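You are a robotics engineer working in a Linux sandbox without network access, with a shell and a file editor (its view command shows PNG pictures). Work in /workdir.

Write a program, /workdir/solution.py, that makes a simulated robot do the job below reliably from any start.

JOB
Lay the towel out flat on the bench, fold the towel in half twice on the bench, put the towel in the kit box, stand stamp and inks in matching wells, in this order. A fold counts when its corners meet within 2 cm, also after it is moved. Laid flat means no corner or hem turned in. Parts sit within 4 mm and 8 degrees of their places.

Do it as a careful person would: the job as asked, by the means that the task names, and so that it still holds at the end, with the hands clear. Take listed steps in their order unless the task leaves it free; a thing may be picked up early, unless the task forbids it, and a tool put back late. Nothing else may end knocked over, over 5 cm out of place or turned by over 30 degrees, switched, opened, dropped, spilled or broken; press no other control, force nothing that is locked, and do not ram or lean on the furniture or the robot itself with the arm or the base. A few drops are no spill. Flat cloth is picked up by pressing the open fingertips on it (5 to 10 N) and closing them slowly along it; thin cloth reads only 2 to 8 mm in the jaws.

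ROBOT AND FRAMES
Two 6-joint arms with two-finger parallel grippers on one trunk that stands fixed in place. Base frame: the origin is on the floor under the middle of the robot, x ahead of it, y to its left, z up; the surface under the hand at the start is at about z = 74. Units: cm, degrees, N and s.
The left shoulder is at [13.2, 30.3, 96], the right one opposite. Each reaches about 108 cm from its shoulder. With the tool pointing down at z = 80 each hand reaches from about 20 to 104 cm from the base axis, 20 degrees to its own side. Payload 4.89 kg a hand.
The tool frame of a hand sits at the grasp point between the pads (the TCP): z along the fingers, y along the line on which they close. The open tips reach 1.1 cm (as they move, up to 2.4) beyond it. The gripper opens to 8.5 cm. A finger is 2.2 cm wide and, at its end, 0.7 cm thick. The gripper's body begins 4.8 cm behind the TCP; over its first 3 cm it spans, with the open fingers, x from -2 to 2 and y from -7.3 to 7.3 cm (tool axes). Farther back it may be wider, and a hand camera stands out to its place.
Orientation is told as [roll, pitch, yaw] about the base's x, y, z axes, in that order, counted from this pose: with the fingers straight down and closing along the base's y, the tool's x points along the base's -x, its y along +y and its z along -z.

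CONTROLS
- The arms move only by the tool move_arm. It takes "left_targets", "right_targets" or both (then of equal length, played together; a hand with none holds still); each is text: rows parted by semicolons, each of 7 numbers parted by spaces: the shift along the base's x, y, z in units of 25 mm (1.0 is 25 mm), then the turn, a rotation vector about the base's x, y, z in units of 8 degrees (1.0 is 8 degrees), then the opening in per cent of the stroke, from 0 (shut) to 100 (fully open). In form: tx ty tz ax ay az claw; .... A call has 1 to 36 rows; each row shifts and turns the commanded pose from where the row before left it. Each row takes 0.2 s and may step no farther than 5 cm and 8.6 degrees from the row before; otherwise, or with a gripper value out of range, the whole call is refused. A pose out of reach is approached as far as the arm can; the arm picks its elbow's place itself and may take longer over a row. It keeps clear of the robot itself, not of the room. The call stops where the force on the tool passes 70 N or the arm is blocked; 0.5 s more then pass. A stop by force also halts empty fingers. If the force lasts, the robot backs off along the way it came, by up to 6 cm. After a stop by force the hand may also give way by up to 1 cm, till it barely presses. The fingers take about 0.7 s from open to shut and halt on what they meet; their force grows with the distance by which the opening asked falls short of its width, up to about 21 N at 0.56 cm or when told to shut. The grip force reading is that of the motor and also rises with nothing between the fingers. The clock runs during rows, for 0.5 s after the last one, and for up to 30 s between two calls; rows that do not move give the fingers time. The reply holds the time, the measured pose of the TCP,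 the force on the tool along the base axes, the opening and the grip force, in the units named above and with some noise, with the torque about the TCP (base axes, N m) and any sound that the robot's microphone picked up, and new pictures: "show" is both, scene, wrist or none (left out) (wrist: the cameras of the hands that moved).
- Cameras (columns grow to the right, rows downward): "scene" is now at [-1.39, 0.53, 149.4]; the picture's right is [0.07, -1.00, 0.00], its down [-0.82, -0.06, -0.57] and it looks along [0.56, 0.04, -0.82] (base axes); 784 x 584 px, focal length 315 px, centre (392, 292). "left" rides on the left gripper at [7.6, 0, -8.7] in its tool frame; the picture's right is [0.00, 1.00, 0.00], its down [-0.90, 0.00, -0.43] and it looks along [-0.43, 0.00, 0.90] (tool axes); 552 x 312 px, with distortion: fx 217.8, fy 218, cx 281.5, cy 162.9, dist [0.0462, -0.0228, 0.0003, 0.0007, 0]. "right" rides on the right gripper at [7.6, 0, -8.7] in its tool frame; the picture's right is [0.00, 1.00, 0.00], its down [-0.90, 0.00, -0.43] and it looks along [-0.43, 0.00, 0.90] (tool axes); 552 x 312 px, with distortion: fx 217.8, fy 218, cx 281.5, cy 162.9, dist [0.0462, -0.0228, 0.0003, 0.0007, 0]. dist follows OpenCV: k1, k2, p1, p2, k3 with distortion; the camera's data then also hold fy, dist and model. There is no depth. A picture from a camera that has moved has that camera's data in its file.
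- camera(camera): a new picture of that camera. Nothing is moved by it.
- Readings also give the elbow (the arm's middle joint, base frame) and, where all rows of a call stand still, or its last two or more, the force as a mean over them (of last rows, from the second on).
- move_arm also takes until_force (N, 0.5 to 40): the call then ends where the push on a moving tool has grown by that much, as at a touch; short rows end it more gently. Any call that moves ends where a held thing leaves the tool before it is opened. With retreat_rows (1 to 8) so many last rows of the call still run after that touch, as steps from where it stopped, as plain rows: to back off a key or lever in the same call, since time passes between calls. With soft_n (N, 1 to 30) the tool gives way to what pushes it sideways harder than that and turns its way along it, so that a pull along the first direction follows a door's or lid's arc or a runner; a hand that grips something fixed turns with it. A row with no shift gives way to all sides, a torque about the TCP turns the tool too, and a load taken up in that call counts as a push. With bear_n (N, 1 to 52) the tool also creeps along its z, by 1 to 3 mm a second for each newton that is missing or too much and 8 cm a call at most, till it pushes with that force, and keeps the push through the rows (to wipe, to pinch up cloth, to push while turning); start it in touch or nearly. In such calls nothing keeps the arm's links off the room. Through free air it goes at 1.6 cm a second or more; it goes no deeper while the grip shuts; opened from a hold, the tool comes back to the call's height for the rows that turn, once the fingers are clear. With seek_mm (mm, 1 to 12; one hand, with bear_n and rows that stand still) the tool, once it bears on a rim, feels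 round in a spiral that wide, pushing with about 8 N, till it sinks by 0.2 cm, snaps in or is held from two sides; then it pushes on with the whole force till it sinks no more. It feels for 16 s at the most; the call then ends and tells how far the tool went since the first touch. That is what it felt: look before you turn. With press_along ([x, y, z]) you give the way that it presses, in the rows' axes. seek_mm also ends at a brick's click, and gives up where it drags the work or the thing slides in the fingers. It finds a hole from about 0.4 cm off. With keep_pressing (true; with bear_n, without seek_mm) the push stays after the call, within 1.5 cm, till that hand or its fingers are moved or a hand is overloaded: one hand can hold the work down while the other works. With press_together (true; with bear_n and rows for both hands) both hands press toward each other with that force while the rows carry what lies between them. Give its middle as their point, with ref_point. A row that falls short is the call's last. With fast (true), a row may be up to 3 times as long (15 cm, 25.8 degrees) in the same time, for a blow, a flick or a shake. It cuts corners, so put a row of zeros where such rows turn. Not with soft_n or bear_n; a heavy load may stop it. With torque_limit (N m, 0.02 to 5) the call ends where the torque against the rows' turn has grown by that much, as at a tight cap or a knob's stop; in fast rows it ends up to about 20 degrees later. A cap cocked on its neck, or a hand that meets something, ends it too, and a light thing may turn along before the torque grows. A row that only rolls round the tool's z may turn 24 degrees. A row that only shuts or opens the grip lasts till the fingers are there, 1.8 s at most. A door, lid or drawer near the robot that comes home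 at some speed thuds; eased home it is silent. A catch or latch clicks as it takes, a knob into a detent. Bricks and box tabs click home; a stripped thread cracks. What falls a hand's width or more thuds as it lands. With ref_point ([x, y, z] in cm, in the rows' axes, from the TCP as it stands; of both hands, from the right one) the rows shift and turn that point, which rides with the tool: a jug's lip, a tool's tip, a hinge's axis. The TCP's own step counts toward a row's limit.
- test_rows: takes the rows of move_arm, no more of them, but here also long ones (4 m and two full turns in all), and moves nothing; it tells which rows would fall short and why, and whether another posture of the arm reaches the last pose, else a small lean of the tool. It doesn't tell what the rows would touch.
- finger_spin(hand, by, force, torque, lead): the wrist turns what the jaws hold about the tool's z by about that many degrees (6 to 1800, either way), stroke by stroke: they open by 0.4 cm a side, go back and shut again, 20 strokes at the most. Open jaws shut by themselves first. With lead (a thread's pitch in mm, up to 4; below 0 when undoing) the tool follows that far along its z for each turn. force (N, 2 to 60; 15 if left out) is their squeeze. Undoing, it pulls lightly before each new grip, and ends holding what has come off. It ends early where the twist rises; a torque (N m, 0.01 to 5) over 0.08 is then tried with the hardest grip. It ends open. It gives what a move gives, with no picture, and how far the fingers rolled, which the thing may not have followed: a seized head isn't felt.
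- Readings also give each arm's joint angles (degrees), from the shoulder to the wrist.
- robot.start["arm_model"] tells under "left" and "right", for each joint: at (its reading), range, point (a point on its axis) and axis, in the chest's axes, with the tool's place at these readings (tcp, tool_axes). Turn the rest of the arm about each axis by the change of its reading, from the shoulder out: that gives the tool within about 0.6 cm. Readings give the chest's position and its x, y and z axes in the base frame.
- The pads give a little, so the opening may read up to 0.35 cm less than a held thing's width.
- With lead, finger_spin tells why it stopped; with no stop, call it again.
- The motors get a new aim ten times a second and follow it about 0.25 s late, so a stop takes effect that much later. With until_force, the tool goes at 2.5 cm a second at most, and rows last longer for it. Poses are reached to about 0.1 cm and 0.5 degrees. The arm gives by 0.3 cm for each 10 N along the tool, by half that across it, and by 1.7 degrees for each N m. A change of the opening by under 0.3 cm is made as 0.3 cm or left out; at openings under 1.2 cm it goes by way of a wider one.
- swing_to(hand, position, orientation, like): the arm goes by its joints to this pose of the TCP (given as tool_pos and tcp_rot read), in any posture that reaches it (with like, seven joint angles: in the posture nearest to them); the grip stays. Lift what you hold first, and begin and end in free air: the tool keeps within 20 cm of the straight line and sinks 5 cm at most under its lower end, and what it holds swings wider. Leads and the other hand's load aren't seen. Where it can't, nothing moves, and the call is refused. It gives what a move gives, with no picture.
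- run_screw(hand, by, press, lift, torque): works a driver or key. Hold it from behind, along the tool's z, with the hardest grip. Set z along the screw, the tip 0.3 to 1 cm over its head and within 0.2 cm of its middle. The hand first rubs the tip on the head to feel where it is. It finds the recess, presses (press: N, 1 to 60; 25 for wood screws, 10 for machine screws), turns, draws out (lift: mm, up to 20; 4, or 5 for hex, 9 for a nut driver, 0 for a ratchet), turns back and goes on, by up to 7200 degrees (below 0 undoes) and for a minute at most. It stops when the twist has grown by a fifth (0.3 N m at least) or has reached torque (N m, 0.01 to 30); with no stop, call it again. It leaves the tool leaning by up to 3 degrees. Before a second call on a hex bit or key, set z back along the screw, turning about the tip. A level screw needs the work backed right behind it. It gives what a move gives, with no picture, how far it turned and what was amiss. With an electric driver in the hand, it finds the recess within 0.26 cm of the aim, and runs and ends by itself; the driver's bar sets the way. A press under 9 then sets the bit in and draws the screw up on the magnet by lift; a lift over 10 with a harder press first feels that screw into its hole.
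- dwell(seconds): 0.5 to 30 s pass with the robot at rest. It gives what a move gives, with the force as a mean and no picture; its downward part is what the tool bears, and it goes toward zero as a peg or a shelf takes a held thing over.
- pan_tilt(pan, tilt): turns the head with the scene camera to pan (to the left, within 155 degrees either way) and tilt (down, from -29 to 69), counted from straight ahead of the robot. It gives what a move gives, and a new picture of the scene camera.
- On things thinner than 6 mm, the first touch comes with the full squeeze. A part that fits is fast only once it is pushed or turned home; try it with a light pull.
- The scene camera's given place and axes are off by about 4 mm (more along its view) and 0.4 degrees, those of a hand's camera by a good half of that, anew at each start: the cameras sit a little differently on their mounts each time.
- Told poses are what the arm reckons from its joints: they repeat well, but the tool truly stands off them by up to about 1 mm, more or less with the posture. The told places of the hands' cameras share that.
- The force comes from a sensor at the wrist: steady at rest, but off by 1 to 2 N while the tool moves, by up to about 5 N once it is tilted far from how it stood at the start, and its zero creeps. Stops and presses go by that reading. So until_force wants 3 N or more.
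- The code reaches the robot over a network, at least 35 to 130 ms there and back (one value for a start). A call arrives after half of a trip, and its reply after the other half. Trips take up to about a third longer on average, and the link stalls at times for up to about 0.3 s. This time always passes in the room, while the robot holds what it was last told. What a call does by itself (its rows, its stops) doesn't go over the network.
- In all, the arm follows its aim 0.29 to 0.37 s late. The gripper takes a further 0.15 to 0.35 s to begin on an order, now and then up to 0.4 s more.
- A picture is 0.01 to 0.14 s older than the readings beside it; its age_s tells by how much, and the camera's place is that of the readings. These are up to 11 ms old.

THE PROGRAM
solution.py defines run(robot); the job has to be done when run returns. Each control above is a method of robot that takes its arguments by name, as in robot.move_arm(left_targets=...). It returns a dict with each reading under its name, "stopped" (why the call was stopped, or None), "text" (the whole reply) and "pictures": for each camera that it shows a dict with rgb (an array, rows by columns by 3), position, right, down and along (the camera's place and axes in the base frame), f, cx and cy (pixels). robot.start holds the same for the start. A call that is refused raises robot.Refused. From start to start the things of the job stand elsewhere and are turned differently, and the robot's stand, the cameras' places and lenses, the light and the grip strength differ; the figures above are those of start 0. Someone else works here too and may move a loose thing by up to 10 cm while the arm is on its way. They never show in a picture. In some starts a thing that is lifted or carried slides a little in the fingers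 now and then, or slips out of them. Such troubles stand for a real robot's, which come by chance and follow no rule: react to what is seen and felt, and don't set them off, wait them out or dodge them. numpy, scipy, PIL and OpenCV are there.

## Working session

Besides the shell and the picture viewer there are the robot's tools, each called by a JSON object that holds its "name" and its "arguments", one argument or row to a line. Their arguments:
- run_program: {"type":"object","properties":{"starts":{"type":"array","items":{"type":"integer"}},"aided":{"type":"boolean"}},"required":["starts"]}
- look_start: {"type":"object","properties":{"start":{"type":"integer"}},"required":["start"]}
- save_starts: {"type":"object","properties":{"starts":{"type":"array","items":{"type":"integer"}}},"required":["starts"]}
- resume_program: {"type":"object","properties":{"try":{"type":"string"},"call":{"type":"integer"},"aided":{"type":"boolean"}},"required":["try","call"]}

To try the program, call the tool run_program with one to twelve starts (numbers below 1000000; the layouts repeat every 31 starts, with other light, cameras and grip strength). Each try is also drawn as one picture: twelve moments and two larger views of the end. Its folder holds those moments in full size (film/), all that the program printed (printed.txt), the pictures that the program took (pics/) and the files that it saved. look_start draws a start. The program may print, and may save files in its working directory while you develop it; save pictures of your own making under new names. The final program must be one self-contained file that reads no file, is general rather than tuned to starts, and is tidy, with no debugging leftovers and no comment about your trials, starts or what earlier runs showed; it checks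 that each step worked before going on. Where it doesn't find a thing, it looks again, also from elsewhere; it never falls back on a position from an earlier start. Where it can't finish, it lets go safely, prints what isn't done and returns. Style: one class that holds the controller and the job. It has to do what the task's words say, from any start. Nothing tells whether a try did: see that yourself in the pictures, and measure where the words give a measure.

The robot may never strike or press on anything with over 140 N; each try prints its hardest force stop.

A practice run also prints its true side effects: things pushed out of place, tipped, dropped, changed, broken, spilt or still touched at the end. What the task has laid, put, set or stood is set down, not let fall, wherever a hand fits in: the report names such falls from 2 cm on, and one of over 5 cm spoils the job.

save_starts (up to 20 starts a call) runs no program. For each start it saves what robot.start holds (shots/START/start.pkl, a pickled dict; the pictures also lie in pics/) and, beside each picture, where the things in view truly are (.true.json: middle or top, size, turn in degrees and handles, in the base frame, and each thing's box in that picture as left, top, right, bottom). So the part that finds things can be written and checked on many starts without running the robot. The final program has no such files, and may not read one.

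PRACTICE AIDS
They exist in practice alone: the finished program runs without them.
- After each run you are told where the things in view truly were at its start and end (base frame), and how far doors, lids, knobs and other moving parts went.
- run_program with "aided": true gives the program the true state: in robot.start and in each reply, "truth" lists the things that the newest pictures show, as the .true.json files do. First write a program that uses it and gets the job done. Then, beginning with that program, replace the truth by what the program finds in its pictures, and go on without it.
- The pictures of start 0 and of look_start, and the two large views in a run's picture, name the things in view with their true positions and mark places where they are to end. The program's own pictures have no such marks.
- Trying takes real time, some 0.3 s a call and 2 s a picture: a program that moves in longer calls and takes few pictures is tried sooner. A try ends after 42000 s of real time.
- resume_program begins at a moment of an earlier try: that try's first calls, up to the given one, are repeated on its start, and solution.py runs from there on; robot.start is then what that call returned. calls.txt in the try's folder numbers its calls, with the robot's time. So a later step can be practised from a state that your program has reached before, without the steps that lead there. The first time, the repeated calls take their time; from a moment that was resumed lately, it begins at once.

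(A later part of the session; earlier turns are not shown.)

View /workdir/tmp/a.png

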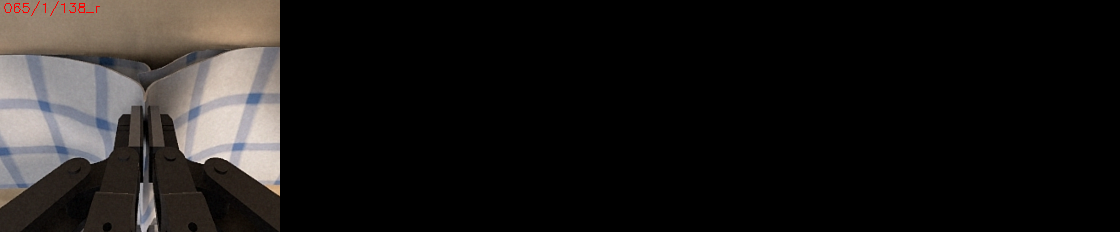

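```bash
cd /workdir && python3 - <<'E'
import sys; sys.path.insert(0,'dev')
from ed import *
F='60_fold.py'
method(F,'crease_of','''    def crease_of(self, shape, heading, share):
        """The line to lift the towel by, at its middle (share 0) or at its leading edge (share 0.5)."""
        corners = self.box_round(shape).corners
        sides = np.roll(corners, -1, axis=0) - corners
        sides = (sides - np.roll(sides, 2, axis=0)) / 2
        heading += self.wrap(self.heading(max(sides, key=np.linalg.norm)) - heading, 90)
        length, width = ((sides @ self.toward(heading + turn)).max() for turn in (0, 90))
        ahead = share * (length - 2 * EDGE_BITE)
        return SimpleNamespace(middle=corners.mean(axis=0) + ahead * self.toward(heading),
                               heading=heading, span=width - 2 * GRIP_INSET,
                               drop=length / 2 + (ahead or -RIDGE_OPENING / 2))
''')
method(F,'halve','''    def halve(self, shape, heading, layers):
        """Fold the towel in half across a heading.  Gives the heading of the crease from the hems.

        For the second fold, the first crease has to be on the right of that heading.
        """
        crease = self.crease_of(shape, heading, 0.0)
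        grasp = self.pinch_ridge if layers == 2 else self.pinch_ruck
        return self.lift_and_lay(crease, self.berths_for(crease, layers), grasp)
''')
sub(F,"heading, CREASE_SHARE)","heading, 0.5)")
sub(F,"self.lift_and_lay(crease, berths, 4)","self.lift_and_lay(crease, berths, self.pinch_edge)")
sub(F,"def lift_and_lay(self, crease, berths, layers):","def lift_and_lay(self, crease, berths, grasp):")
sub(F,"""        self.pinch_ridge({hand: path[0] for hand, path in paths.items()}, layers)
""","""        self.travel({hand: self.aside(hand, path[0]) for hand, path in paths.items()}, opening=RIDGE_OPENING)
        self.go({hand: [self.shifted(path[0], z=BENCH_Z + 7)] for hand, path in paths.items()})
        grasp({hand: path[0] for hand, path in paths.items()}, self.toward(crease.heading))
        self.go({hand: [self.shifted(self.pose(hand), z=BENCH_Z + 6)] for hand in HANDS}, step=1.0)
        if min(map(self.width, HANDS)) < FIRM:
            raise RuntimeError("a hand has not got hold of the towel")
""")
sub(F,"span=PAD_SHORT - 2 * GRIP_INSET,","span=crease.span if layers == 4 else crease.drop - 2,")
method(F,'pinch_ridge','''    def pinch_ridge(self, poses, way, opening=RIDGE_OPENING, sweep=0.0):
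        """Press the open fingertips on the cloth and gather it up between them."""
        poses = {hand: self.shifted(pose, sweep * opening / 2 * way, BENCH_Z + 2.5) for hand, pose in poses.items()}
        self.go({hand: [self.raised(pose, 3), pose] for hand, pose in poses.items()}, opening=opening)
        self.settle(poses)
        self.stroke(dict.fromkeys(poses, sweep * way), 0.0, RIDGE_FORCE, (4, 9, 3))

    def pinch_edge(self, poses, way):
        """Pin the folded towel with one finger, and sweep its crease up against it with the other."""
        self.pinch_ridge(poses, way, EDGE_BITE + 1.5, 1.0)

    def pinch_ruck(self, poses, way):
        """Pinch up both layers of a halved towel.

        At the hems a pinch would take the upper layer only.  So the folded side is lifted first,
        which raises a ruck in both, and the other hand shuts on that.
        """
        first, second = sorted(HANDS, key=lambda hand: poses[hand][:2] @ self.leftward(way))
        self.pinch_ridge({first: poses[first]}, way)
        self.opening[second] = 8.0
        self.go({first: [self.raised(self.pose(first), RUCK_LIFT)], second: [self.pose(second)]}, step=1.0)
        self.go({second: [self.shifted(poses[second], z=BENCH_Z + RUCK_GRIP)]}, step=2.0)
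        if RUCK_PRESS:
            self.set_jaws([second], 1.5)
            self.settle({second: poses[second]})
            self.stroke({second: 0 * way}, 0.0, RUCK_PRESS, (4, 2, 3))
        self.set_jaws([second], 0.0)
''')
sub('00_head.py',"CREASE_SHARE = 0.49\n","EDGE_BITE = 4.2\nRUCK_LIFT, RUCK_GRIP, RUCK_PRESS = 3.9, 1.0, 0\n")
sub('../dev/gaps.py',"after('plan_lift',_plan); after('pinch_ridge',lambda j,*a:K_(j,'pin')); after('settle',lambda j,*a:hasattr(j,'plan') and 0)","""after('plan_lift',_plan)
_carry=Dev.carry
def _c2(j,*a,**k):
    if j.phase and j.leg==0: j.leg=1; K_(j,'pin'); j.phase!='f1' and PICS and [j.picture(h) for h in HANDS]
    return _carry(j,*a,**k)
Dev.carry=_c2""")
sub('../dev/gaps.py',"('carry','pinch_ridge')","('carry',)")
s=open('dev/r.py').read(); open('dev/r.py','w').write("\nBOX=False\n"+s[s.index('@resumed'):])
E
dev/v.sh "RUCK_PRESS=8; BOX=True"; python3 -c "import solution"
```

```text
08:10:53Traceback (most recent call last):
  File "<stdin>", line 66, in <module>
  File "/workdir/dev/ed.py", line 3, in sub
    s=open(f).read(); assert s.count(a)==1,(f,a,s.count(a)); open(f,'w').write(s.replace(a,b))
      ~~~~^^^
FileNotFoundError: [Errno 2] No such file or directory: '../dev/gaps.py'
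```

```bash
cd /workdir && cat dev/ed.py | head -4; python3 - <<'E'
import sys; sys.path.insert(0,'dev')
from ed import *
sub('dev/gaps.py',"after('plan_lift',_plan); after('pinch_ridge',lambda j,*a:K_(j,'pin')); after('settle',lambda j,*a:hasattr(j,'plan') and 0)","""after('plan_lift',_plan)
_carry=Dev.carry
def _c2(j,*a,**k):
    if j.phase and j.leg==0: j.leg=1; K_(j,'pin'); j.phase!='f1' and PICS and [j.picture(h) for h in HANDS]
    return _carry(j,*a,**k)
Dev.carry=_c2""")
sub('dev/gaps.py',"('carry','pinch_ridge')","('carry',)")
s=open('dev/r.py').read(); open('dev/r.py','w').write("\nBOX=False\n"+s[s.index('@resumed'):])
E
dev/v.sh "RUCK_PRESS=8; BOX=True"; python3 -c "import solution"
```

```text
def sub(f,a,b):
    f='/workdir/src/'+f if '/' not in f else f
    s=open(f).read(); assert s.count(a)==1,(f,a,s.count(a)); open(f,'w').write(s.replace(a,b))
def method(f,name,new):
08:11:01
```

{"name": "resume_program", "arguments": {
  "try": "054_start1",
  "call": 96,
  "aided": true
}}

```text
start 1: the program ran to its end; ended at 339 s after 53 calls; force stops 0; side effects: none; picture: runs/066_start1/film.png
truly, at the start (base frame, cm): towel middle [75.6, 25.4, 76.8], its own corners [[71.7, 38.5, 74.1], [82.8, 27.7, 74.1], [62.9, 14.8, 74.1], [74.1, 34.4, 78.4]], 15% lying open; bench top [82.3, -29.5, 74.0], turned -90.0 degrees; kit box top [58.8, -21.2, 74.5], turned -90.0 degrees; dot stamp middle [59.9, -47.3, 77.6], turned -177.0 degrees; red ink pot middle [66.5, -47.0, 76.9], turned -87.0 degrees; yellow ink pot middle [53.4, -47.7, 76.9], turned -87.0 degrees; green ink pot middle [46.8, -48.0, 76.9], turned -87.0 degrees; blue ink pot middle [73.1, -46.6, 76.9], turned -87.0 degrees; ink tray middle [59.9, -47.3, 74.5],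 turned -87.0 degrees; kit box middle [58.8, -24.5, 75.8], turned -90.0 degrees
truly, at the end (base frame, cm): towel middle [58.4, -18.6, 75.4], its own corners [[70.6, -10.6, 75.8], [72.2, -13.0, 75.0], [69.4, -27.8, 74.6], [68.0, -28.5, 74.7]], 27% lying open; bench top [82.3, -29.5, 74.0], turned -90.0 degrees; kit box top [58.8, -21.2, 74.5], turned -90.0 degrees; dot stamp middle [59.9, -47.3, 77.6], turned -177.0 degrees; red ink pot middle [66.5, -47.0, 76.9], turned -87.0 degrees; yellow ink pot middle [53.4, -47.7, 76.9], turned -87.0 degrees; green ink pot middle [46.8, -48.0, 76.9], turned -87.0 degrees; blue ink pot middle [73.1, -46.6, 76.9], turned -87.0 degrees; kit box middle [58.8, -24.5, 75.8], turned -90.0 degrees; ink tray middle [59.9, -47.3, 74.5], turned -87.0 degrees
K f2.pin 16 [[-19.9,7.1,0.0],[19.7,7.9,0.0],[19.2,8.3,0.2],[-19.0,7.2,0.2]] | 0.9 0.7 | top 8.1 w 0.42 0.42
K f2.hang 20 [[-2.5,9.3,1.9],[-1.8,8.5,1.8],[0.4,9.6,3.0],[-3.0,10.0,4.4]] | 2.7 2.8 1.0 3.8 3.1 3.2 | top 25.8 w 0.42 0.42
K f2.laid 22 [[-21.8,9.3,0.1],[-21.6,8.3,0.0],[-19.3,9.9,0.0],[-19.9,10.0,0.5]] | 2.0 2.8 1.0 0.8 2.5 2.5 | top 3.5 w 0.42 0.42
K bx.see 31 [[-21.8,9.2,0.1],[-21.6,8.2,0.0],[-19.5,9.8,0.0],[-19.9,10.0,0.4]] | 2.0 2.7 1.0 0.6 2.4 2.5 | top 2.7 w 8.51 1.79
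K bx.pin 39 [[-20.8,6.8,0.1],[-20.5,5.8,0.1],[-18.5,7.6,0.0],[-19.0,7.7,0.4]] | 2.0 2.7 1.0 0.6 2.4 2.4 | top 7.2 w 0.49 1.06
K bx.hang 43 [[5.4,-11.9,2.7],[5.8,-11.6,3.8],[3.8,5.8,1.3],[-1.0,7.3,2.8]] | 20.2 17.7 1.2 5.2 17.8 20.1 | top 24.8 w 0.46 1.1
K bx.laid 45 [[-22.8,-10.5,1.7],[-24.4,-8.1,0.9],[-21.6,6.7,0.5],[-20.1,7.4,0.6]] | 18.1 15.0 3.0 1.7 17.3 16.1 | top 6.7 w 0.46 1.1
K bx.see 53 [[-22.8,-10.6,1.7],[-24.4,-8.2,0.9],[-21.6,6.6,0.5],[-20.2,7.3,0.6]] | 18.1 15.1 3.0 1.6 17.3 16.1 | top 5.7 w 8.51 1.79
```

```bash
cd /workdir && rm -f tmp/a.png; python3 dev/hc.py 4 066_start1
```

```text
(no output)
```

View /workdir/tmp/a.png

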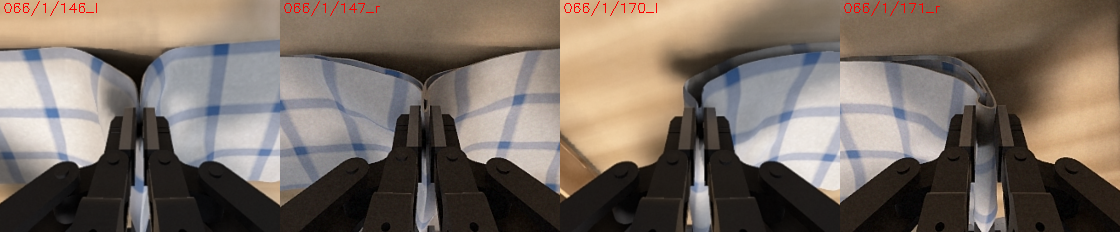

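```bash
cd /workdir && rm -f tmp/a.png && cat > dev/z.py <<'E'
import cv2,numpy as np,sys,glob
sys.path.insert(0,'dev')
from off import sheet
T=[]
for s in sys.argv[2:]:
    r,*ns=s.split(':')
    for n in ns:
        f=[x for x in glob.glob(f'runs/{r}*/pics/{n}_*.png')][0]; im=cv2.resize(cv2.imread(f)[130:215,225:340],None,fx=3,fy=3,interpolation=cv2.INTER_CUBIC)
        T.append(cv2.putText(np.uint8(255*(im/255.)**.7),f'{r}/{n}',(3,12),0,.45,(0,0,255)))
sheet(T,int(sys.argv[1]))
E
python3 dev/z.py 4 063:141:144 066:147:171
```

```text
(no output)
```

View /workdir/tmp/a.png

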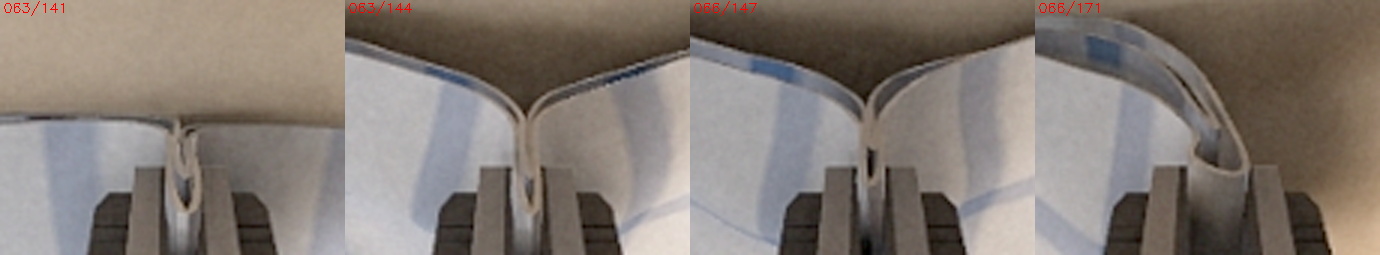

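```bash
cd /workdir && python3 - <<'E' && dev/v.sh "BOX=True" && python3 -c "import solution"
import sys; sys.path.insert(0,'dev')
from ed import *
F='60_fold.py'
method(F,'pinch_edge','''    def pinch_edge(self, poses, way):
        """Sweep up the crease of the folded towel, then take it deeper so as to hold every layer."""
        self.pinch_ridge({hand: self.shifted(pose, (EDGE_BITE - FIRST_BITE) * way) for hand, pose in poses.items()},
                         way, FIRST_BITE + 1.5, 1.0)
        self.go({hand: [self.shifted(pose, -0.6 * way, BENCH_Z + 3.9)] for hand, pose in poses.items()}, step=1.0)
        for hand in HANDS:
            self.set_jaws([hand], 1.4)
            self.lift([hand], FIRST_BITE - EDGE_BITE, step=1.0)
            self.set_jaws([hand], 0.0)
''')
sub(F,"""        if RUCK_PRESS:
            self.set_jaws([second], 1.5)
            self.settle({second: poses[second]})
            self.stroke({second: 0 * way}, 0.0, RUCK_PRESS, (4, 2, 3))
""","")
sub('00_head.py',"EDGE_BITE = 4.2\nRUCK_LIFT, RUCK_GRIP, RUCK_PRESS = 3.9, 1.0, 0\n","FIRST_BITE, EDGE_BITE = 2.3, 4.3\nRUCK_LIFT, RUCK_GRIP = 3.9, 0.7\n")
sub('00_head.py',"BAY_REACH = 11.0 ","BAY_REACH = 8.7  ")
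sub('00_head.py',"(0.2, 0.5, 0.36, 0, 0), (0, 0, 0, 1.5, 0))","(0.2, 0.5, 0.36, 0, 10), (0, 0, 0, 1.5, 20))")
open('dev/gaps.py','a').write('''_sj=Dev.set_jaws
def _sj2(j,hands,o):
    _sj(j,hands,o)
    if j.phase and PICS and len(hands)==1: j.picture(hands[0])
Dev.set_jaws=_sj2
''')
E
```

```text
08:21:07
```

{"name": "resume_program", "arguments": {
  "try": "054_start1",
  "call": 96,
  "aided": true
}}

```text
start 1: the program ran to its end; ended at 345 s after 62 calls; force stops 0; side effects: none; picture: runs/067_start1/film.png
truly, at the start (base frame, cm): towel middle [75.6, 25.4, 76.8], its own corners [[71.7, 38.5, 74.1], [82.8, 27.7, 74.1], [62.9, 14.8, 74.1], [74.1, 34.4, 78.4]], 15% lying open; bench top [82.3, -29.5, 74.0], turned -90.0 degrees; kit box top [58.8, -21.2, 74.5], turned -90.0 degrees; dot stamp middle [59.9, -47.3, 77.6], turned -177.0 degrees; red ink pot middle [66.5, -47.0, 76.9], turned -87.0 degrees; yellow ink pot middle [53.4, -47.7, 76.9], turned -87.0 degrees; green ink pot middle [46.8, -48.0, 76.9], turned -87.0 degrees; blue ink pot middle [73.1, -46.6, 76.9], turned -87.0 degrees; ink tray middle [59.9, -47.3, 74.5], turned -87.0 degrees; kit box middle [58.8, -24.5, 75.8], turned -90.0 degrees
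truly, at the end (base frame, cm): towel middle [60.5, -21.1, 74.9], its own corners [[72.6, -27.6, 75.6], [72.7, -27.8, 75.5], [71.3, -29.3, 74.6], [72.2, -27.9, 75.4]], 27% lying open; bench top [82.3, -29.5, 74.0], turned -90.0 degrees; kit box top [58.8, -21.2, 74.5], turned -90.0 degrees; dot stamp middle [59.9, -47.3, 77.6], turned -177.0 degrees; red ink pot middle [66.5, -47.0, 76.9], turned -87.0 degrees; yellow ink pot middle [53.4, -47.7, 76.9], turned -87.0 degrees; green ink pot middle [46.8, -48.0, 76.9], turned -87.0 degrees; blue ink pot middle [73.1, -46.6, 76.9], turned -87.0 degrees; kit box middle [58.8, -24.5, 75.8], turned -90.0 degrees; ink tray middle [59.9, -47.3, 74.5], turned -87.0 degrees
K f2.pin 14 [[-19.3,7.4,0.0],[19.3,7.2,0.0],[19.2,7.2,0.5],[-18.8,7.3,0.2]] | 0.5 0.5 | top 9.0 w 0.34 0.46
K f2.hang 18 [[-0.5,10.0,3.0],[-0.2,9.4,2.8],[0.8,9.4,3.7],[-0.9,10.4,4.4]] | 1.5 1.4 0.6 2.1 1.6 2.0 | top 26.3 w 0.34 0.46
K f2.laid 20 [[-20.4,10.4,0.1],[-20.1,9.7,0.0],[-18.3,10.6,0.0],[-19.8,10.3,0.5]] | 0.7 2.0 0.8 1.7 2.2 0.8 | top 4.1 w 0.34 0.46
K bx.see 29 [[-20.4,10.4,0.1],[-20.1,9.7,0.0],[-18.3,10.5,0.0],[-19.8,10.2,0.5]] | 0.8 1.9 0.8 1.6 2.1 0.8 | top 1.9 w 8.47 1.82
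K bx.pin 48 [[-19.9,8.2,0.1],[-19.7,7.7,0.0],[-18.0,8.7,0.0],[-19.3,8.1,0.6]] | 0.8 1.9 0.6 1.5 1.9 0.8 | top 7.7 w 0.72 0.23
K bx.hang 52 [[0.0,4.9,0.0],[0.3,4.7,0.0],[3.0,7.2,0.3],[0.4,5.9,0.2]] | 1.1 3.7 0.4 2.9 3.8 1.2 | top 24.4 w 0.68 0.23
K bx.laid 54 [[-22.5,6.5,1.5],[-22.6,6.7,1.4],[-21.2,8.2,0.5],[-22.1,6.8,1.3]] | 0.5 2.2 0.2 1.8 2.4 0.5 | top 3.5 w 0.68 0.23
K bx.see 62 [[-22.5,6.4,1.5],[-22.6,6.6,1.4],[-21.2,8.1,0.5],[-22.1,6.7,1.3]] | 0.5 2.2 0.2 1.8 2.4 0.5 | top 2.9 w 8.47 1.82
```

```bash
cd /workdir && rm -f tmp/a.png; python3 dev/hc.py 5 067_start1
```

```text
(no output)
```

View /workdir/tmp/a.png

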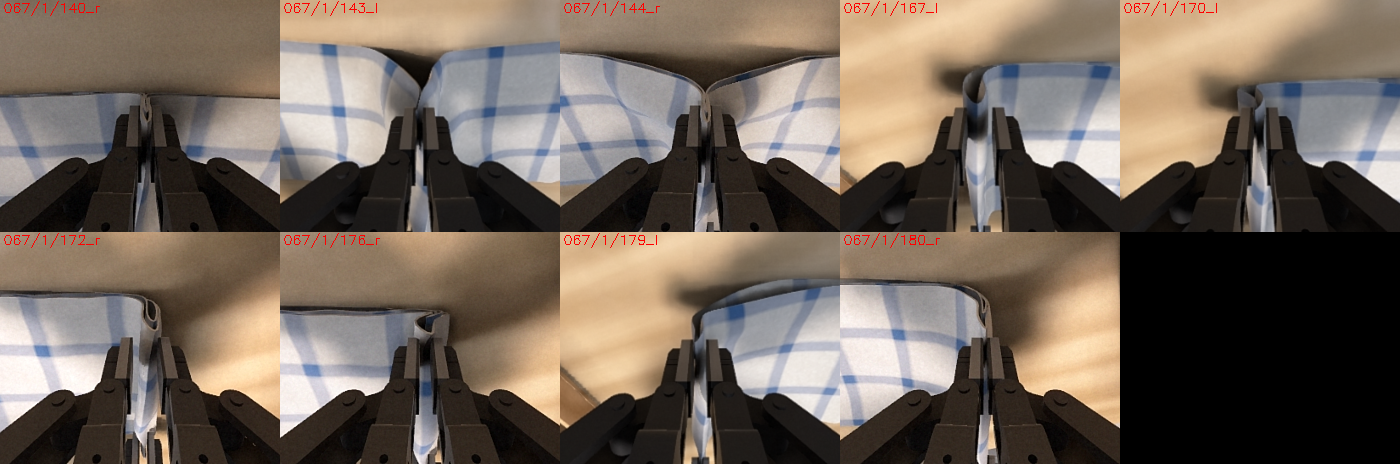

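```bash
cd /workdir && cat >> dev/gaps.py <<'E'
_rr=Dev.release_ridge
def _rr2(j,*a):
    if j.phase!='f1' and PICS: [j.picture(h) for h in HANDS]
    _rr(j,*a)
Dev.release_ridge=_rr2
E
sed -i "s/('>> K','>> ERR')/('>> K','>> ERR','>> PLAN')/" dev/r.py; dev/v.sh "DRAG=11; LANDING = ((1, DRAG, 1, 2, 0), (1, DRAG - 2, 1, -1, 0), (1, -0.5, 1, -3.2, 20), (0.2, 3.5, 0.36, 0, 50), (0, 0, 0, 2.0, 60))"
```

```text
08:32:58
```

{"name": "resume_program", "arguments": {
  "try": "054_start1",
  "call": 96,
  "aided": true
}}

```text
start 1: the program ran to its end; ended at 279 s after 29 calls; force stops 0; side effects: none; picture: runs/068_start1/film.png
truly, at the start (base frame, cm): towel middle [75.6, 25.4, 76.8], its own corners [[71.7, 38.5, 74.1], [82.8, 27.7, 74.1], [62.9, 14.8, 74.1], [74.1, 34.4, 78.4]], 15% lying open; bench top [82.3, -29.5, 74.0], turned -90.0 degrees; kit box top [58.8, -21.2, 74.5], turned -90.0 degrees; dot stamp middle [59.9, -47.3, 77.6], turned -177.0 degrees; red ink pot middle [66.5, -47.0, 76.9], turned -87.0 degrees; yellow ink pot middle [53.4, -47.7, 76.9], turned -87.0 degrees; green ink pot middle [46.8, -48.0, 76.9], turned -87.0 degrees; blue ink pot middle [73.1, -46.6, 76.9], turned -87.0 degrees; ink tray middle [59.9, -47.3, 74.5], turned -87.0 degrees; kit box middle [58.8, -24.5, 75.8], turned -90.0 degrees
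truly, at the end (base frame, cm): towel middle [57.9, 8.7, 74.4], its own corners [[69.8, 16.7, 74.2], [68.8, 17.0, 74.1], [69.1, 15.2, 74.1], [69.4, 15.9, 74.6]], 26% lying open; kit box top [58.5, -23.0, 74.5], turned -90.0 degrees; dot stamp middle [59.9, -47.3, 77.6], turned -177.0 degrees; red ink pot middle [66.5, -47.0, 76.9], turned -87.0 degrees; yellow ink pot middle [53.4, -47.7, 76.9], turned -87.0 degrees; green ink pot middle [46.8, -48.0, 76.9], turned -87.0 degrees; blue ink pot middle [73.1, -46.6, 76.9], turned -87.0 degrees; kit box middle [58.5, -26.3, 75.8], turned -90.0 degrees; ink tray middle [59.9, -47.3, 74.5], turned -87.0 degrees
PLAN [55.0, 19.1, -91.5]>[54,0,-106] c1.4 span 12.8 drop 21.8 [90][7,7,7,7,7,7,7,7,7][0,0,0,0,0,0,1,4,4] [-90][-7,-7,-7,-7,-7,-7,-7,-7,-7][0,0,2,3,3,2,2,4,5]
K f2.pin 14 [[-19.3,7.7,0.0],[19.2,8.2,0.0],[19.0,8.3,0.4],[-18.7,7.7,0.2]] | 0.6 0.5 | top 8.9 w 0.42 0.46
K f2.hang 18 [[-0.5,10.1,2.9],[0.1,9.7,2.7],[1.2,9.8,3.6],[-0.7,10.3,4.3]] | 1.4 1.4 0.7 2.1 1.8 1.9 | top 26.2 w 0.42 0.46
K f2.laid 20 [[-20.3,10.7,0.1],[-20.3,9.6,0.0],[-18.7,10.4,0.0],[-19.4,10.5,0.5]] | 1.0 1.8 1.0 0.9 1.7 1.3 | top 4.6 w 0.42 0.46
K f2.see 29 [[-20.5,10.4,0.1],[-20.5,9.4,0.0],[-18.9,10.2,0.0],[-19.6,10.3,0.5]] | 1.0 1.8 1.0 0.9 1.7 1.3 | top 2.2 w 8.47 1.82
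```

```bash
cd /workdir && rm -f tmp/a.png; python3 dev/hc.py 5 068_start1
```

```text
(no output)
```

View /workdir/tmp/a.png

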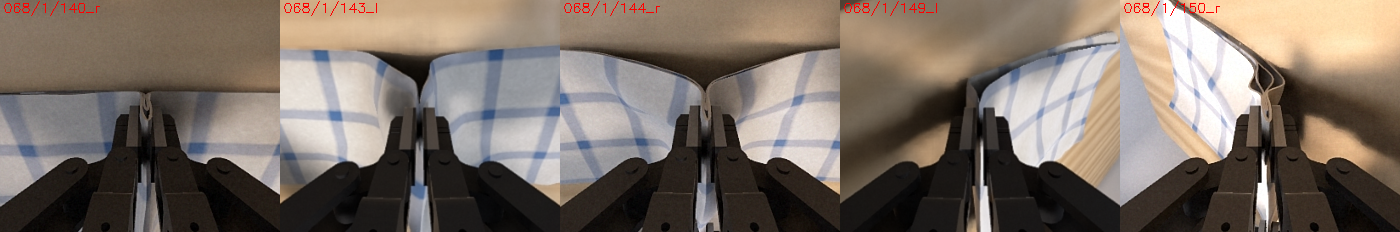

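```bash
cd /workdir && grep -n "along\|across" src/30_survey.py | head -20; python3 - <<'E' && dev/v.sh "BOX=True" && python3 -c "import solution"
import sys; sys.path.insert(0,'dev')
from ed import *
F='60_fold.py'
sub('10_arm.py',"""        half = opening / 2
        outline = [(1.1, half + 1.3, 3.0), (2.0, half + 3.0, 5.0), (2.0, 6.4 + 0.22 * half, 8.5),
                   (4.3, 2.5, 11.0)]
""","""        half = opening / 2
        stations = [(1.1, half + 1.3, 3.0), (2.0, half + 3.0, 5.0), (2.0, 6.4 + 0.22 * half, 8.5),
                    (4.3, 2.5, 11.0)]
        outline = ndimage.zoom(stations, (2.5, 1), order=1)
""")
method(F,'pinch_ridge','''    def pinch_ridge(self, poses, way):
        """Press the open fingertips on the cloth and gather it up between them."""
        self.stand_on(poses, RIDGE_OPENING)
        self.stroke(dict.fromkeys(poses, 0 * way), 0.0, RIDGE_FORCE, (4, 9, 3))

    def stand_on(self, poses, opening):
        self.go({hand: [self.shifted(pose, z=BENCH_Z + z) for z in (5.5, 2.5)] for hand, pose in poses.items()},
                opening=opening)
        self.settle(poses)
''')
method(F,'pinch_edge','''    def pinch_edge(self, poses, way):
        """Pin the folded towel with one finger, and sweep its edge up against it with the other."""
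        opening, thickness = EDGE_BITE + 1.5, 5 * LAYER
        change = [*opening / 2 * way, 0, 0, *-self.roll_over(thickness, opening) * way]
        self.stand_on({hand: pose + change for hand, pose in poses.items()}, opening)
        self.stroke(dict.fromkeys(poses, way), 0.0, RIDGE_FORCE, (4, 9, 3), thickness)
''')
sub(F,"""        self.set_jaws([second], 0.0)
""","""        rows = {hand: self.rows_along(hand, np.array([self.raised(self.pose(hand), up) for up in
                                                      np.interp(range(19), (4, 14), (0, rise))]))
                for hand, rise in ((first, RUCK_RISE / 2), (second, RUCK_RISE))}
        rows[second][:, 6] = np.interp(range(18), (0, 3, 14), (85, 50, 0))
        self.opening[second] = 0.0
        self.send(rows) if RUCK_RISE else self.set_jaws([second], 0.0)
""")
sub(F,"(-self.box.along, self.box.along)","np.outer((-1, 1), self.leftward(self.box.along))")
sub(F,"holds=holds, berth=berth)","holds=holds, berth=berth, turn=turn)")
sub(F,"        return plan.berth.heading\n","        return SimpleNamespace(ahead=plan.berth.heading, right=crease.heading + plan.turn - 90)\n")
sub('00_head.py',"FIRST_BITE, EDGE_BITE = 2.3, 4.3\nRUCK_LIFT, RUCK_GRIP = 3.9, 0.7\n","EDGE_BITE = 2.6\nRUCK_LIFT, RUCK_GRIP, RUCK_RISE = 3.9, 0.7, 1.8\n")
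sub('00_head.py',"BAY_REACH = 8.7  ","BAY_REACH = 7.7  ")
sub('00_head.py',"(0.2, 0.5, 0.36, 0, 10), (0, 0, 0, 1.5, 20))","(0.2, 0.5, 0.36, 0, 0), (0, 0, 0, 1.5, 0))")
sub('00_head.py',"DRAG = 8.0 ","DRAG = 10.0")
sub('00_head.py',"""(1, -3.5, 1, -3.2, 10),
           (0.2, 0.5, 0.36, 0, 20), (0, 0, 0, 1.3, 20))""","""(1, -1.5, 1, -3.2, 10),
           (0.2, 2.5, 0.36, 0, 30), (0, 0, 0, 1.7, 35))""")
sub('dev/r.py',"j.box_towel(h,5)","j.box_towel(h.right,5)")
sub('dev/gaps.py',"j.box_towel(h,5)","j.box_towel(h.right,5)"); sub('dev/gaps.py',"h+90","h.ahead+90")
E
```

```text
86:        picture, across = self.picture("left"), np.arange(-4.0, 8.0, 0.05)
87:        rgb, valid = self.sample(picture, [[[*foot + along * bench.back + out * bench.left, BENCH_Z]
88:                                            for out in across] for along in np.arange(-9, 9.1, 0.5)])
90:        bench.brink += across[ndimage.gaussian_filter1d(warmth, 3, order=1).argmin()]
124:        along = -self.unit(slope)
125:        across = self.leftward(along)
127:        wells = {ink: middle + (1.5 - rank) * WELL_PITCH * along for rank, ink in enumerate(INKS)}
128:        wells["stamp"] = wells["red"] + STAMP_PITCH * along
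129:        centre = wells["yellow"] + 0.2 * along + 10.9 * across
130:        return SimpleNamespace(along=along, across=across, wells=wells, centre=centre,
131:                               bay=centre + 3.3 * across)
164:        axes = np.column_stack([self.box.along, self.box.across])
168:        axes = np.column_stack([self.box.along, self.box.across])
08:38:22
```

{"name": "resume_program", "arguments": {
  "try": "054_start1",
  "call": 96,
  "aided": true
}}

```text
start 1: the program ran to its end; ended at 341 s after 59 calls; force stops 0; side effects: none; picture: runs/069_start1/film.png
truly, at the start (base frame, cm): towel middle [75.6, 25.4, 76.8], its own corners [[71.7, 38.5, 74.1], [82.8, 27.7, 74.1], [62.9, 14.8, 74.1], [74.1, 34.4, 78.4]], 15% lying open; bench top [82.3, -29.5, 74.0], turned -90.0 degrees; kit box top [58.8, -21.2, 74.5], turned -90.0 degrees; dot stamp middle [59.9, -47.3, 77.6], turned -177.0 degrees; red ink pot middle [66.5, -47.0, 76.9], turned -87.0 degrees; yellow ink pot middle [53.4, -47.7, 76.9], turned -87.0 degrees; green ink pot middle [46.8, -48.0, 76.9], turned -87.0 degrees; blue ink pot middle [73.1, -46.6, 76.9], turned -87.0 degrees; ink tray middle [59.9, -47.3, 74.5], turned -87.0 degrees; kit box middle [58.8, -24.5, 75.8], turned -90.0 degrees
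truly, at the end (base frame, cm): towel middle [54.9, -17.8, 75.5], its own corners [[72.2, -15.0, 74.9], [54.8, -1.9, 74.3], [55.3, -2.1, 74.1], [72.0, -15.5, 74.7]], 38% lying open; bench top [82.3, -29.5, 74.0], turned -90.0 degrees; kit box top [58.8, -21.2, 74.5], turned -90.0 degrees; dot stamp middle [59.9, -47.3, 77.6], turned -177.0 degrees; red ink pot middle [66.5, -47.0, 76.9], turned -87.0 degrees; yellow ink pot middle [53.4, -47.7, 76.9], turned -87.0 degrees; green ink pot middle [46.8, -48.0, 76.9], turned -87.0 degrees; blue ink pot middle [73.1, -46.6, 76.9], turned -87.0 degrees; kit box middle [58.8, -24.5, 75.8], turned -90.0 degrees; ink tray middle [59.9, -47.3, 74.5], turned -87.0 degrees
PLAN [55.0, 19.1, -91.5]>[54,0,-106] c1.2 span 12.8 drop 21.8 [90][7,7,7,7,7,7,7,7][0,0,0,0,0,1,2,2] [-90][-7,-7,-7,-7,-7,-7,-7,-7][0,0,3,3,2,1,2,3]
K f2.pin 13 [[-19.5,7.1,0.0],[19.4,7.1,0.0],[19.2,7.1,0.4],[-18.9,7.1,0.2]] | 0.6 0.4 | top 8.9 w 0.34 0.46
K f2.hang 17 [[-0.4,9.6,2.5],[-0.0,9.0,2.3],[1.1,9.6,3.5],[-1.0,10.1,4.1]] | 1.8 1.7 0.8 2.2 1.8 2.3 | top 26.1 w 0.34 0.46
K f2.laid 19 [[-20.8,9.9,0.1],[-20.8,9.2,0.0],[-18.9,10.2,0.0],[-20.0,9.9,0.6]] | 1.0 2.1 0.7 1.3 1.9 1.2 | top 4.2 w 0.34 0.46
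K bx.see 30 [[-20.8,9.9,0.1],[-20.8,9.2,0.0],[-18.9,10.2,0.0],[-19.9,9.9,0.5]] | 0.9 2.1 0.7 1.2 1.9 1.2 | top 2.1 w 8.47 1.82
PLAN [51.7, 10.8, -201.5]>[59,-29,-90] c0.4 span 20.3 drop 14.7 [-90][0,0,0,0,0,0,0,0,0,0][0,0,0,0,0,0,0,0,1,1] [-90][0,0,0,0,0,0,0,0,0,0][0,0,0,0,0,-1,-1,0,0,0]
K bx.pin 38 [[13.7,12.9,0.1],[13.9,12.7,0.0],[15.0,10.9,0.0],[13.7,12.0,0.6]] | 1.0 2.1 0.2 1.8 2.4 0.9 | top 7.2 w 0.23 0.15
K bx.hang 42 [[-0.4,13.0,1.6],[-16.9,-0.4,0.1],[-15.0,0.3,0.0],[0.1,12.5,2.2]] | 0.9 2.0 21.3 19.5 19.4 21.4 | top 18.9 w 0.23 0.15
K bx.laid 44 [[-13.9,13.5,0.8],[-27.1,-3.9,0.1],[-26.9,-3.4,0.0],[-13.4,13.3,0.6]] | 0.6 0.5 21.8 21.4 21.3 21.9 | top 4.4 w 0.23 0.15
K bx.see 59 [[-13.9,13.4,0.8],[-27.0,-4.0,0.2],[-26.8,-3.5,0.0],[-13.4,13.2,0.6]] | 0.6 0.6 21.8 21.4 21.3 21.9 | top 4.4 w 8.51 1.75
ERR 59 the towel's corners don't meet
```

```bash
cd /workdir && rm -f tmp/a.png; python3 dev/hc.py 4 069_start1
```

```text
(no output)
```

View /workdir/tmp/a.png

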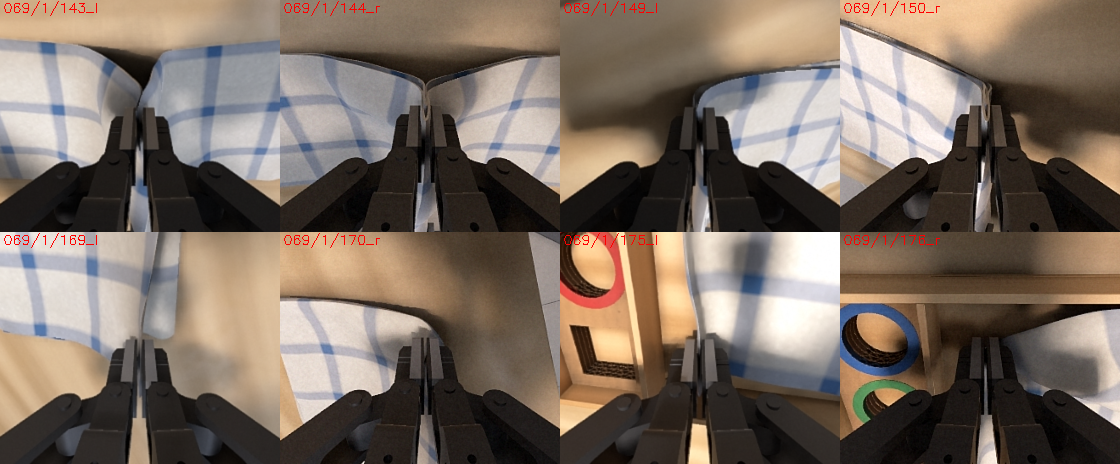

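```bash
cd /workdir && dev/v.sh "BOX=True; RUCK_RISE=0; RUCK_GRIP=1.35; EDGE_BITE=4.9"
```

```text
08:46:59
```

{"name": "resume_program", "arguments": {
  "try": "054_start1",
  "call": 96,
  "aided": true
}}

```text
start 1: the program ran to its end; ended at 327 s after 55 calls; force stops 0; side effects: none; picture: runs/070_start1/film.png
truly, at the start (base frame, cm): towel middle [75.6, 25.4, 76.8], its own corners [[71.7, 38.5, 74.1], [82.8, 27.7, 74.1], [62.9, 14.8, 74.1], [74.1, 34.4, 78.4]], 15% lying open; bench top [82.3, -29.5, 74.0], turned -90.0 degrees; kit box top [58.8, -21.2, 74.5], turned -90.0 degrees; dot stamp middle [59.9, -47.3, 77.6], turned -177.0 degrees; red ink pot middle [66.5, -47.0, 76.9], turned -87.0 degrees; yellow ink pot middle [53.4, -47.7, 76.9], turned -87.0 degrees; green ink pot middle [46.8, -48.0, 76.9], turned -87.0 degrees; blue ink pot middle [73.1, -46.6, 76.9], turned -87.0 degrees; ink tray middle [59.9, -47.3, 74.5], turned -87.0 degrees; kit box middle [58.8, -24.5, 75.8], turned -90.0 degrees
truly, at the end (base frame, cm): towel middle [59.2, -23.9, 75.1], its own corners [[72.1, -17.6, 74.7], [71.3, -17.4, 74.9], [67.5, -12.3, 74.7], [70.9, -18.0, 74.6]], 28% lying open; bench top [82.3, -29.5, 74.0], turned -90.0 degrees; kit box top [58.8, -21.2, 74.5], turned -90.0 degrees; dot stamp middle [59.9, -47.3, 77.6], turned -177.0 degrees; red ink pot middle [66.5, -47.0, 76.9], turned -87.0 degrees; yellow ink pot middle [53.4, -47.7, 76.9], turned -87.0 degrees; green ink pot middle [46.8, -48.0, 76.9], turned -87.0 degrees; blue ink pot middle [73.1, -46.6, 76.9], turned -87.0 degrees; kit box middle [58.8, -24.5, 75.8], turned -90.0 degrees; ink tray middle [59.9, -47.3, 74.5], turned -87.0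 degrees
PLAN [55.0, 19.1, -91.5]>[54,0,-106] c1.2 span 12.8 drop 21.8 [90][7,7,7,7,7,7,7,7][0,0,0,0,0,1,2,2] [-90][-7,-7,-7,-7,-7,-7,-7,-7][0,0,3,3,2,1,2,3]
K f2.pin 14 [[-19.8,7.2,0.0],[20.4,7.4,0.0],[20.1,7.7,0.4],[-19.2,7.3,0.2]] | 0.6 0.6 | top 7.9 w 0.42 0.46
K f2.hang 18 [[-0.5,8.3,1.4],[-0.2,7.7,1.2],[1.3,8.5,1.9],[-0.8,8.9,2.8]] | 1.6 1.8 0.6 2.2 1.8 2.1 | top 25.3 w 0.42 0.46
K f2.laid 20 [[-21.7,8.9,0.2],[-21.4,8.3,0.1],[-20.2,9.2,0.0],[-20.8,9.2,0.6]] | 1.0 1.5 0.7 0.9 1.5 1.2 | top 3.2 w 0.42 0.46
K bx.see 31 [[-21.6,8.9,0.2],[-21.4,8.3,0.1],[-20.2,9.2,0.0],[-20.8,9.2,0.5]] | 0.9 1.5 0.7 0.7 1.4 1.2 | top 2.4 w 8.47 1.82
PLAN [53.5, 10.5, -199.0]>[59,-29,-90] c0.4 span 20.2 drop 12.5 [-90][0,0,0,0,0,0,0,0,0,0][0,0,0,0,0,0,0,0,1,1] [-90][0,0,0,0,0,0,0,0,0,0][0,0,0,0,0,-1,-1,0,0,0]
K bx.pin 39 [[11.0,12.5,0.2],[10.5,12.2,0.1],[11.6,11.1,0.0],[10.5,11.9,0.5]] | 0.8 1.6 0.5 1.4 1.5 0.5 | top 8.9 w 0.42 0.84
K bx.hang 43 [[0.6,13.0,1.7],[-0.0,12.3,1.8],[-2.2,9.3,0.0],[0.6,11.6,2.2]] | 1.5 4.1 0.9 4.2 4.9 1.0 | top 18.4 w 0.42 0.46
K bx.laid 45 [[-11.4,13.2,0.6],[-11.5,12.4,0.8],[-16.6,8.5,0.5],[-11.0,12.0,0.5]] | 1.3 6.4 0.8 6.6 7.0 0.7 | top 5.4 w 0.42 0.49
K bx.see 55 [[-11.4,13.2,0.6],[-11.6,12.4,0.8],[-16.7,8.6,0.6],[-11.0,12.0,0.5]] | 1.3 6.4 0.8 6.6 7.0 0.8 | top 4.0 w 8.47 1.75
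ERR 55 the towel hangs over the wall of the box
```

```bash
cd /workdir && rm -f tmp/a.png; python3 dev/hc.py 5 070_start1; python3 - <<'E'
import cv2,glob
a=cv2.imread('/workdir/tmp/a.png'); v=cv2.imread(sorted(glob.glob('/workdir/runs/070_start1/v*.png'))[-1]); a[-232:,-232:]=cv2.resize(v[90:270,90:270],(232,232)); cv2.imwrite('/workdir/tmp/a.png',a)
E
```

```text
(no output)
```

View /workdir/tmp/a.png

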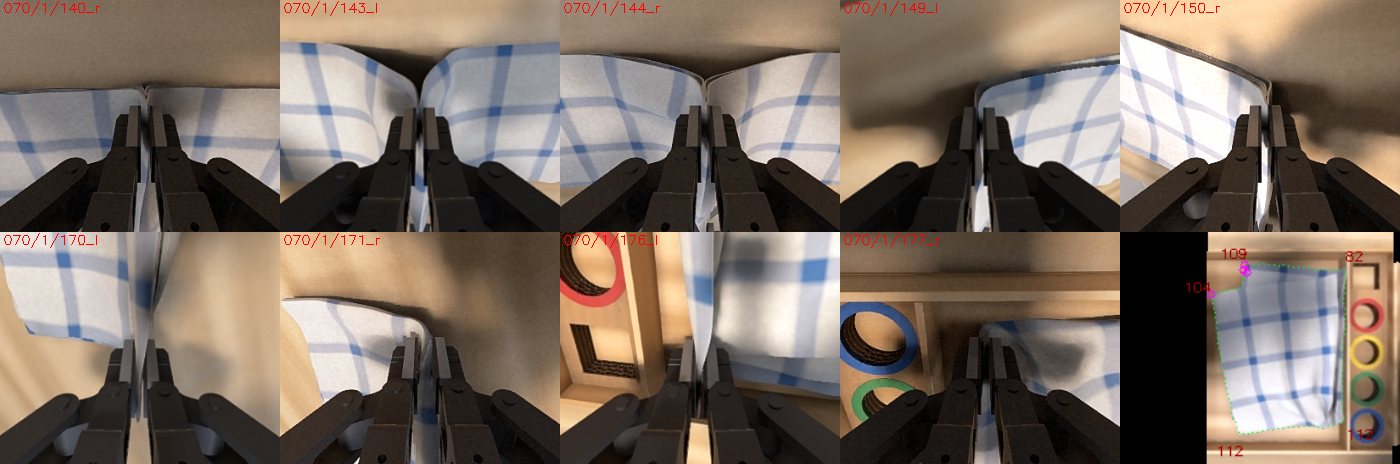

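```bash
cd /workdir && python3 - <<'E' && dev/v.sh "BOX=True" && python3 -c "import solution"
import sys; sys.path.insert(0,'dev')
from ed import *
F='60_fold.py'
s=open('src/'+F).read(); i=s.index('        rows = {hand: self.rows_along(hand, np.array([self.raised'); k=s.index('\n    def release_ridge')
open('src/'+F,'w').write(s[:i]+'        self.set_jaws([second], 0.0)\n'+s[k:])
method(F,'pinch_edge','''    def pinch_edge(self, poses, way):
        """Shut both hands on the standing crease of the folded towel."""
        self.go({hand: [self.shifted(pose, z=BENCH_Z + LIP_GRIP)] for hand, pose in poses.items()}, step=2.0)
        self.set_jaws(HANDS, 0.0)
''')
sub(F,"np.outer((-1, 1), self.leftward(self.box.along))","(-self.box.along, self.box.along)")
sub('00_head.py',"EDGE_BITE = 2.6\nRUCK_LIFT, RUCK_GRIP, RUCK_RISE = 3.9, 0.7, 1.8\n","EDGE_BITE, LIP_GRIP = 2.3, 0.75\nRUCK_LIFT, RUCK_GRIP = 3.9, 1.3\n")
sub('00_head.py',"BAY_REACH = 7.7  ","BAY_REACH = 11.0 ")
sub('dev/r.py',"h.right","h.ahead"); sub('dev/gaps.py',"h.right","h.ahead")
sub('dev/gaps.py',"""    _sj(j,hands,o)
    if j.phase and PICS and len(hands)==1: j.picture(hands[0])""","""    if j.phase and PICS and o==0: [j.picture(h) for h in hands]
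    _sj(j,hands,o)
    if j.phase=='bx' and PICS and o==0: [j.picture(h) for h in hands]""")
sub('dev/gaps.py',"j.phase!='f1' and PICS and [j.picture(h) for h in HANDS]","j.phase=='bx' and PICS and [j.picture(h) for h in HANDS]")
sub('dev/gaps.py',"if j.phase!='f1' and PICS: [j.picture(h) for h in HANDS]","if j.phase=='bx' and PICS: j.picture('right')")
E
```

```text
08:55:03
```

{"name": "resume_program", "arguments": {
  "try": "054_start1",
  "call": 96,
  "aided": true
}}

```text
start 1: the program ran to its end; ended at 318 s after 53 calls; force stops 0; side effects: none; picture: runs/071_start1/film.png
truly, at the start (base frame, cm): towel middle [75.6, 25.4, 76.8], its own corners [[71.7, 38.5, 74.1], [82.8, 27.7, 74.1], [62.9, 14.8, 74.1], [74.1, 34.4, 78.4]], 15% lying open; bench top [82.3, -29.5, 74.0], turned -90.0 degrees; kit box top [58.8, -21.2, 74.5], turned -90.0 degrees; dot stamp middle [59.9, -47.3, 77.6], turned -177.0 degrees; red ink pot middle [66.5, -47.0, 76.9], turned -87.0 degrees; yellow ink pot middle [53.4, -47.7, 76.9], turned -87.0 degrees; green ink pot middle [46.8, -48.0, 76.9], turned -87.0 degrees; blue ink pot middle [73.1, -46.6, 76.9], turned -87.0 degrees; ink tray middle [59.9, -47.3, 74.5], turned -87.0 degrees; kit box middle [58.8, -24.5, 75.8], turned -90.0 degrees
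truly, at the end (base frame, cm): towel middle [58.5, -21.9, 74.8], its own corners [[69.9, -29.7, 74.9], [69.7, -30.3, 74.8], [69.1, -30.5, 74.6], [69.6, -29.6, 75.1]], 26% lying open; bench top [82.3, -29.5, 74.0], turned -90.0 degrees; kit box top [58.8, -21.2, 74.5], turned -90.0 degrees; dot stamp middle [59.9, -47.3, 77.6], turned -177.0 degrees; red ink pot middle [66.5, -47.0, 76.9], turned -87.0 degrees; yellow ink pot middle [53.4, -47.7, 76.9], turned -87.0 degrees; green ink pot middle [46.8, -48.0, 76.9], turned -87.0 degrees; blue ink pot middle [73.1, -46.6, 76.9], turned -87.0 degrees; kit box middle [58.8, -24.5, 75.8], turned -90.0 degrees; ink tray middle [59.9, -47.3, 74.5], turned -87.0 degrees
PLAN [55.0, 19.1, -91.5]>[54,0,-106] c1.2 span 12.8 drop 21.8 [90][7,7,7,7,7,7,7,7][0,0,0,0,0,1,2,2] [-90][-7,-7,-7,-7,-7,-7,-7,-7][0,0,3,3,2,1,2,3]
K f2.pin 14 [[-19.6,7.3,0.0],[19.4,8.1,0.0],[19.2,8.3,0.4],[-19.0,7.3,0.2]] | 0.5 0.5 | top 8.2 w 0.42 0.46
K f2.hang 16 [[-1.0,9.1,2.3],[-0.3,8.9,2.0],[1.1,9.5,3.1],[-1.2,9.6,3.6]] | 1.4 1.9 0.8 2.4 2.3 2.0 | top 25.7 w 0.42 0.46
K f2.laid 18 [[-21.0,9.6,0.1],[-20.9,9.3,0.0],[-19.3,10.1,0.0],[-20.3,9.5,0.6]] | 0.8 1.8 0.3 1.4 1.8 0.8 | top 3.6 w 0.42 0.46
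K bx.see 27 [[-21.0,9.6,0.1],[-20.9,9.4,0.0],[-19.3,10.2,0.0],[-20.4,9.5,0.6]] | 0.8 1.8 0.3 1.5 1.8 0.8 | top 2.1 w 8.51 1.82
PLAN [53.8, -0.5, -110.6]>[48,-21,180] c0.7 span 13.0 drop 22.2 [90][7,7,7,7,7,7,7,7,7,7][0,0,0,0,0,2,1,0,0,0] [-90][-7,-7,-7,-7,-7,-7,-7,-7,-7,-7][0,0,0,0,0,0,0,0,0,0]
K bx.pin 37 [[-20.9,8.0,0.1],[-20.8,7.7,0.0],[-19.2,8.8,0.0],[-20.2,8.0,0.6]] | 0.8 1.9 0.3 1.5 1.9 0.8 | top 6.7 w 0.42 0.42
K bx.hang 42 [[-0.4,7.4,1.3],[-0.2,8.0,1.3],[1.2,8.3,1.9],[-0.5,7.9,2.5]] | 1.3 1.6 0.6 1.8 1.9 1.2 | top 25.5 w 0.34 0.34
K bx.laid 44 [[-22.2,8.2,0.8],[-22.0,8.7,0.7],[-21.4,9.0,0.5],[-21.9,8.1,1.0]] | 0.4 0.7 0.5 1.1 1.2 0.7 | top 2.9 w 0.34 0.42
K bx.see 53 [[-22.1,8.4,0.8],[-21.9,9.0,0.7],[-21.3,9.2,0.5],[-21.8,8.3,1.0]] | 0.4 0.7 0.6 1.1 1.2 0.8 | top 2.0 w 8.51 1.79
```

```bash
cd /workdir && rm -f tmp/a.png; python3 dev/hc.py 4 071_start1
```

```text
(no output)
```

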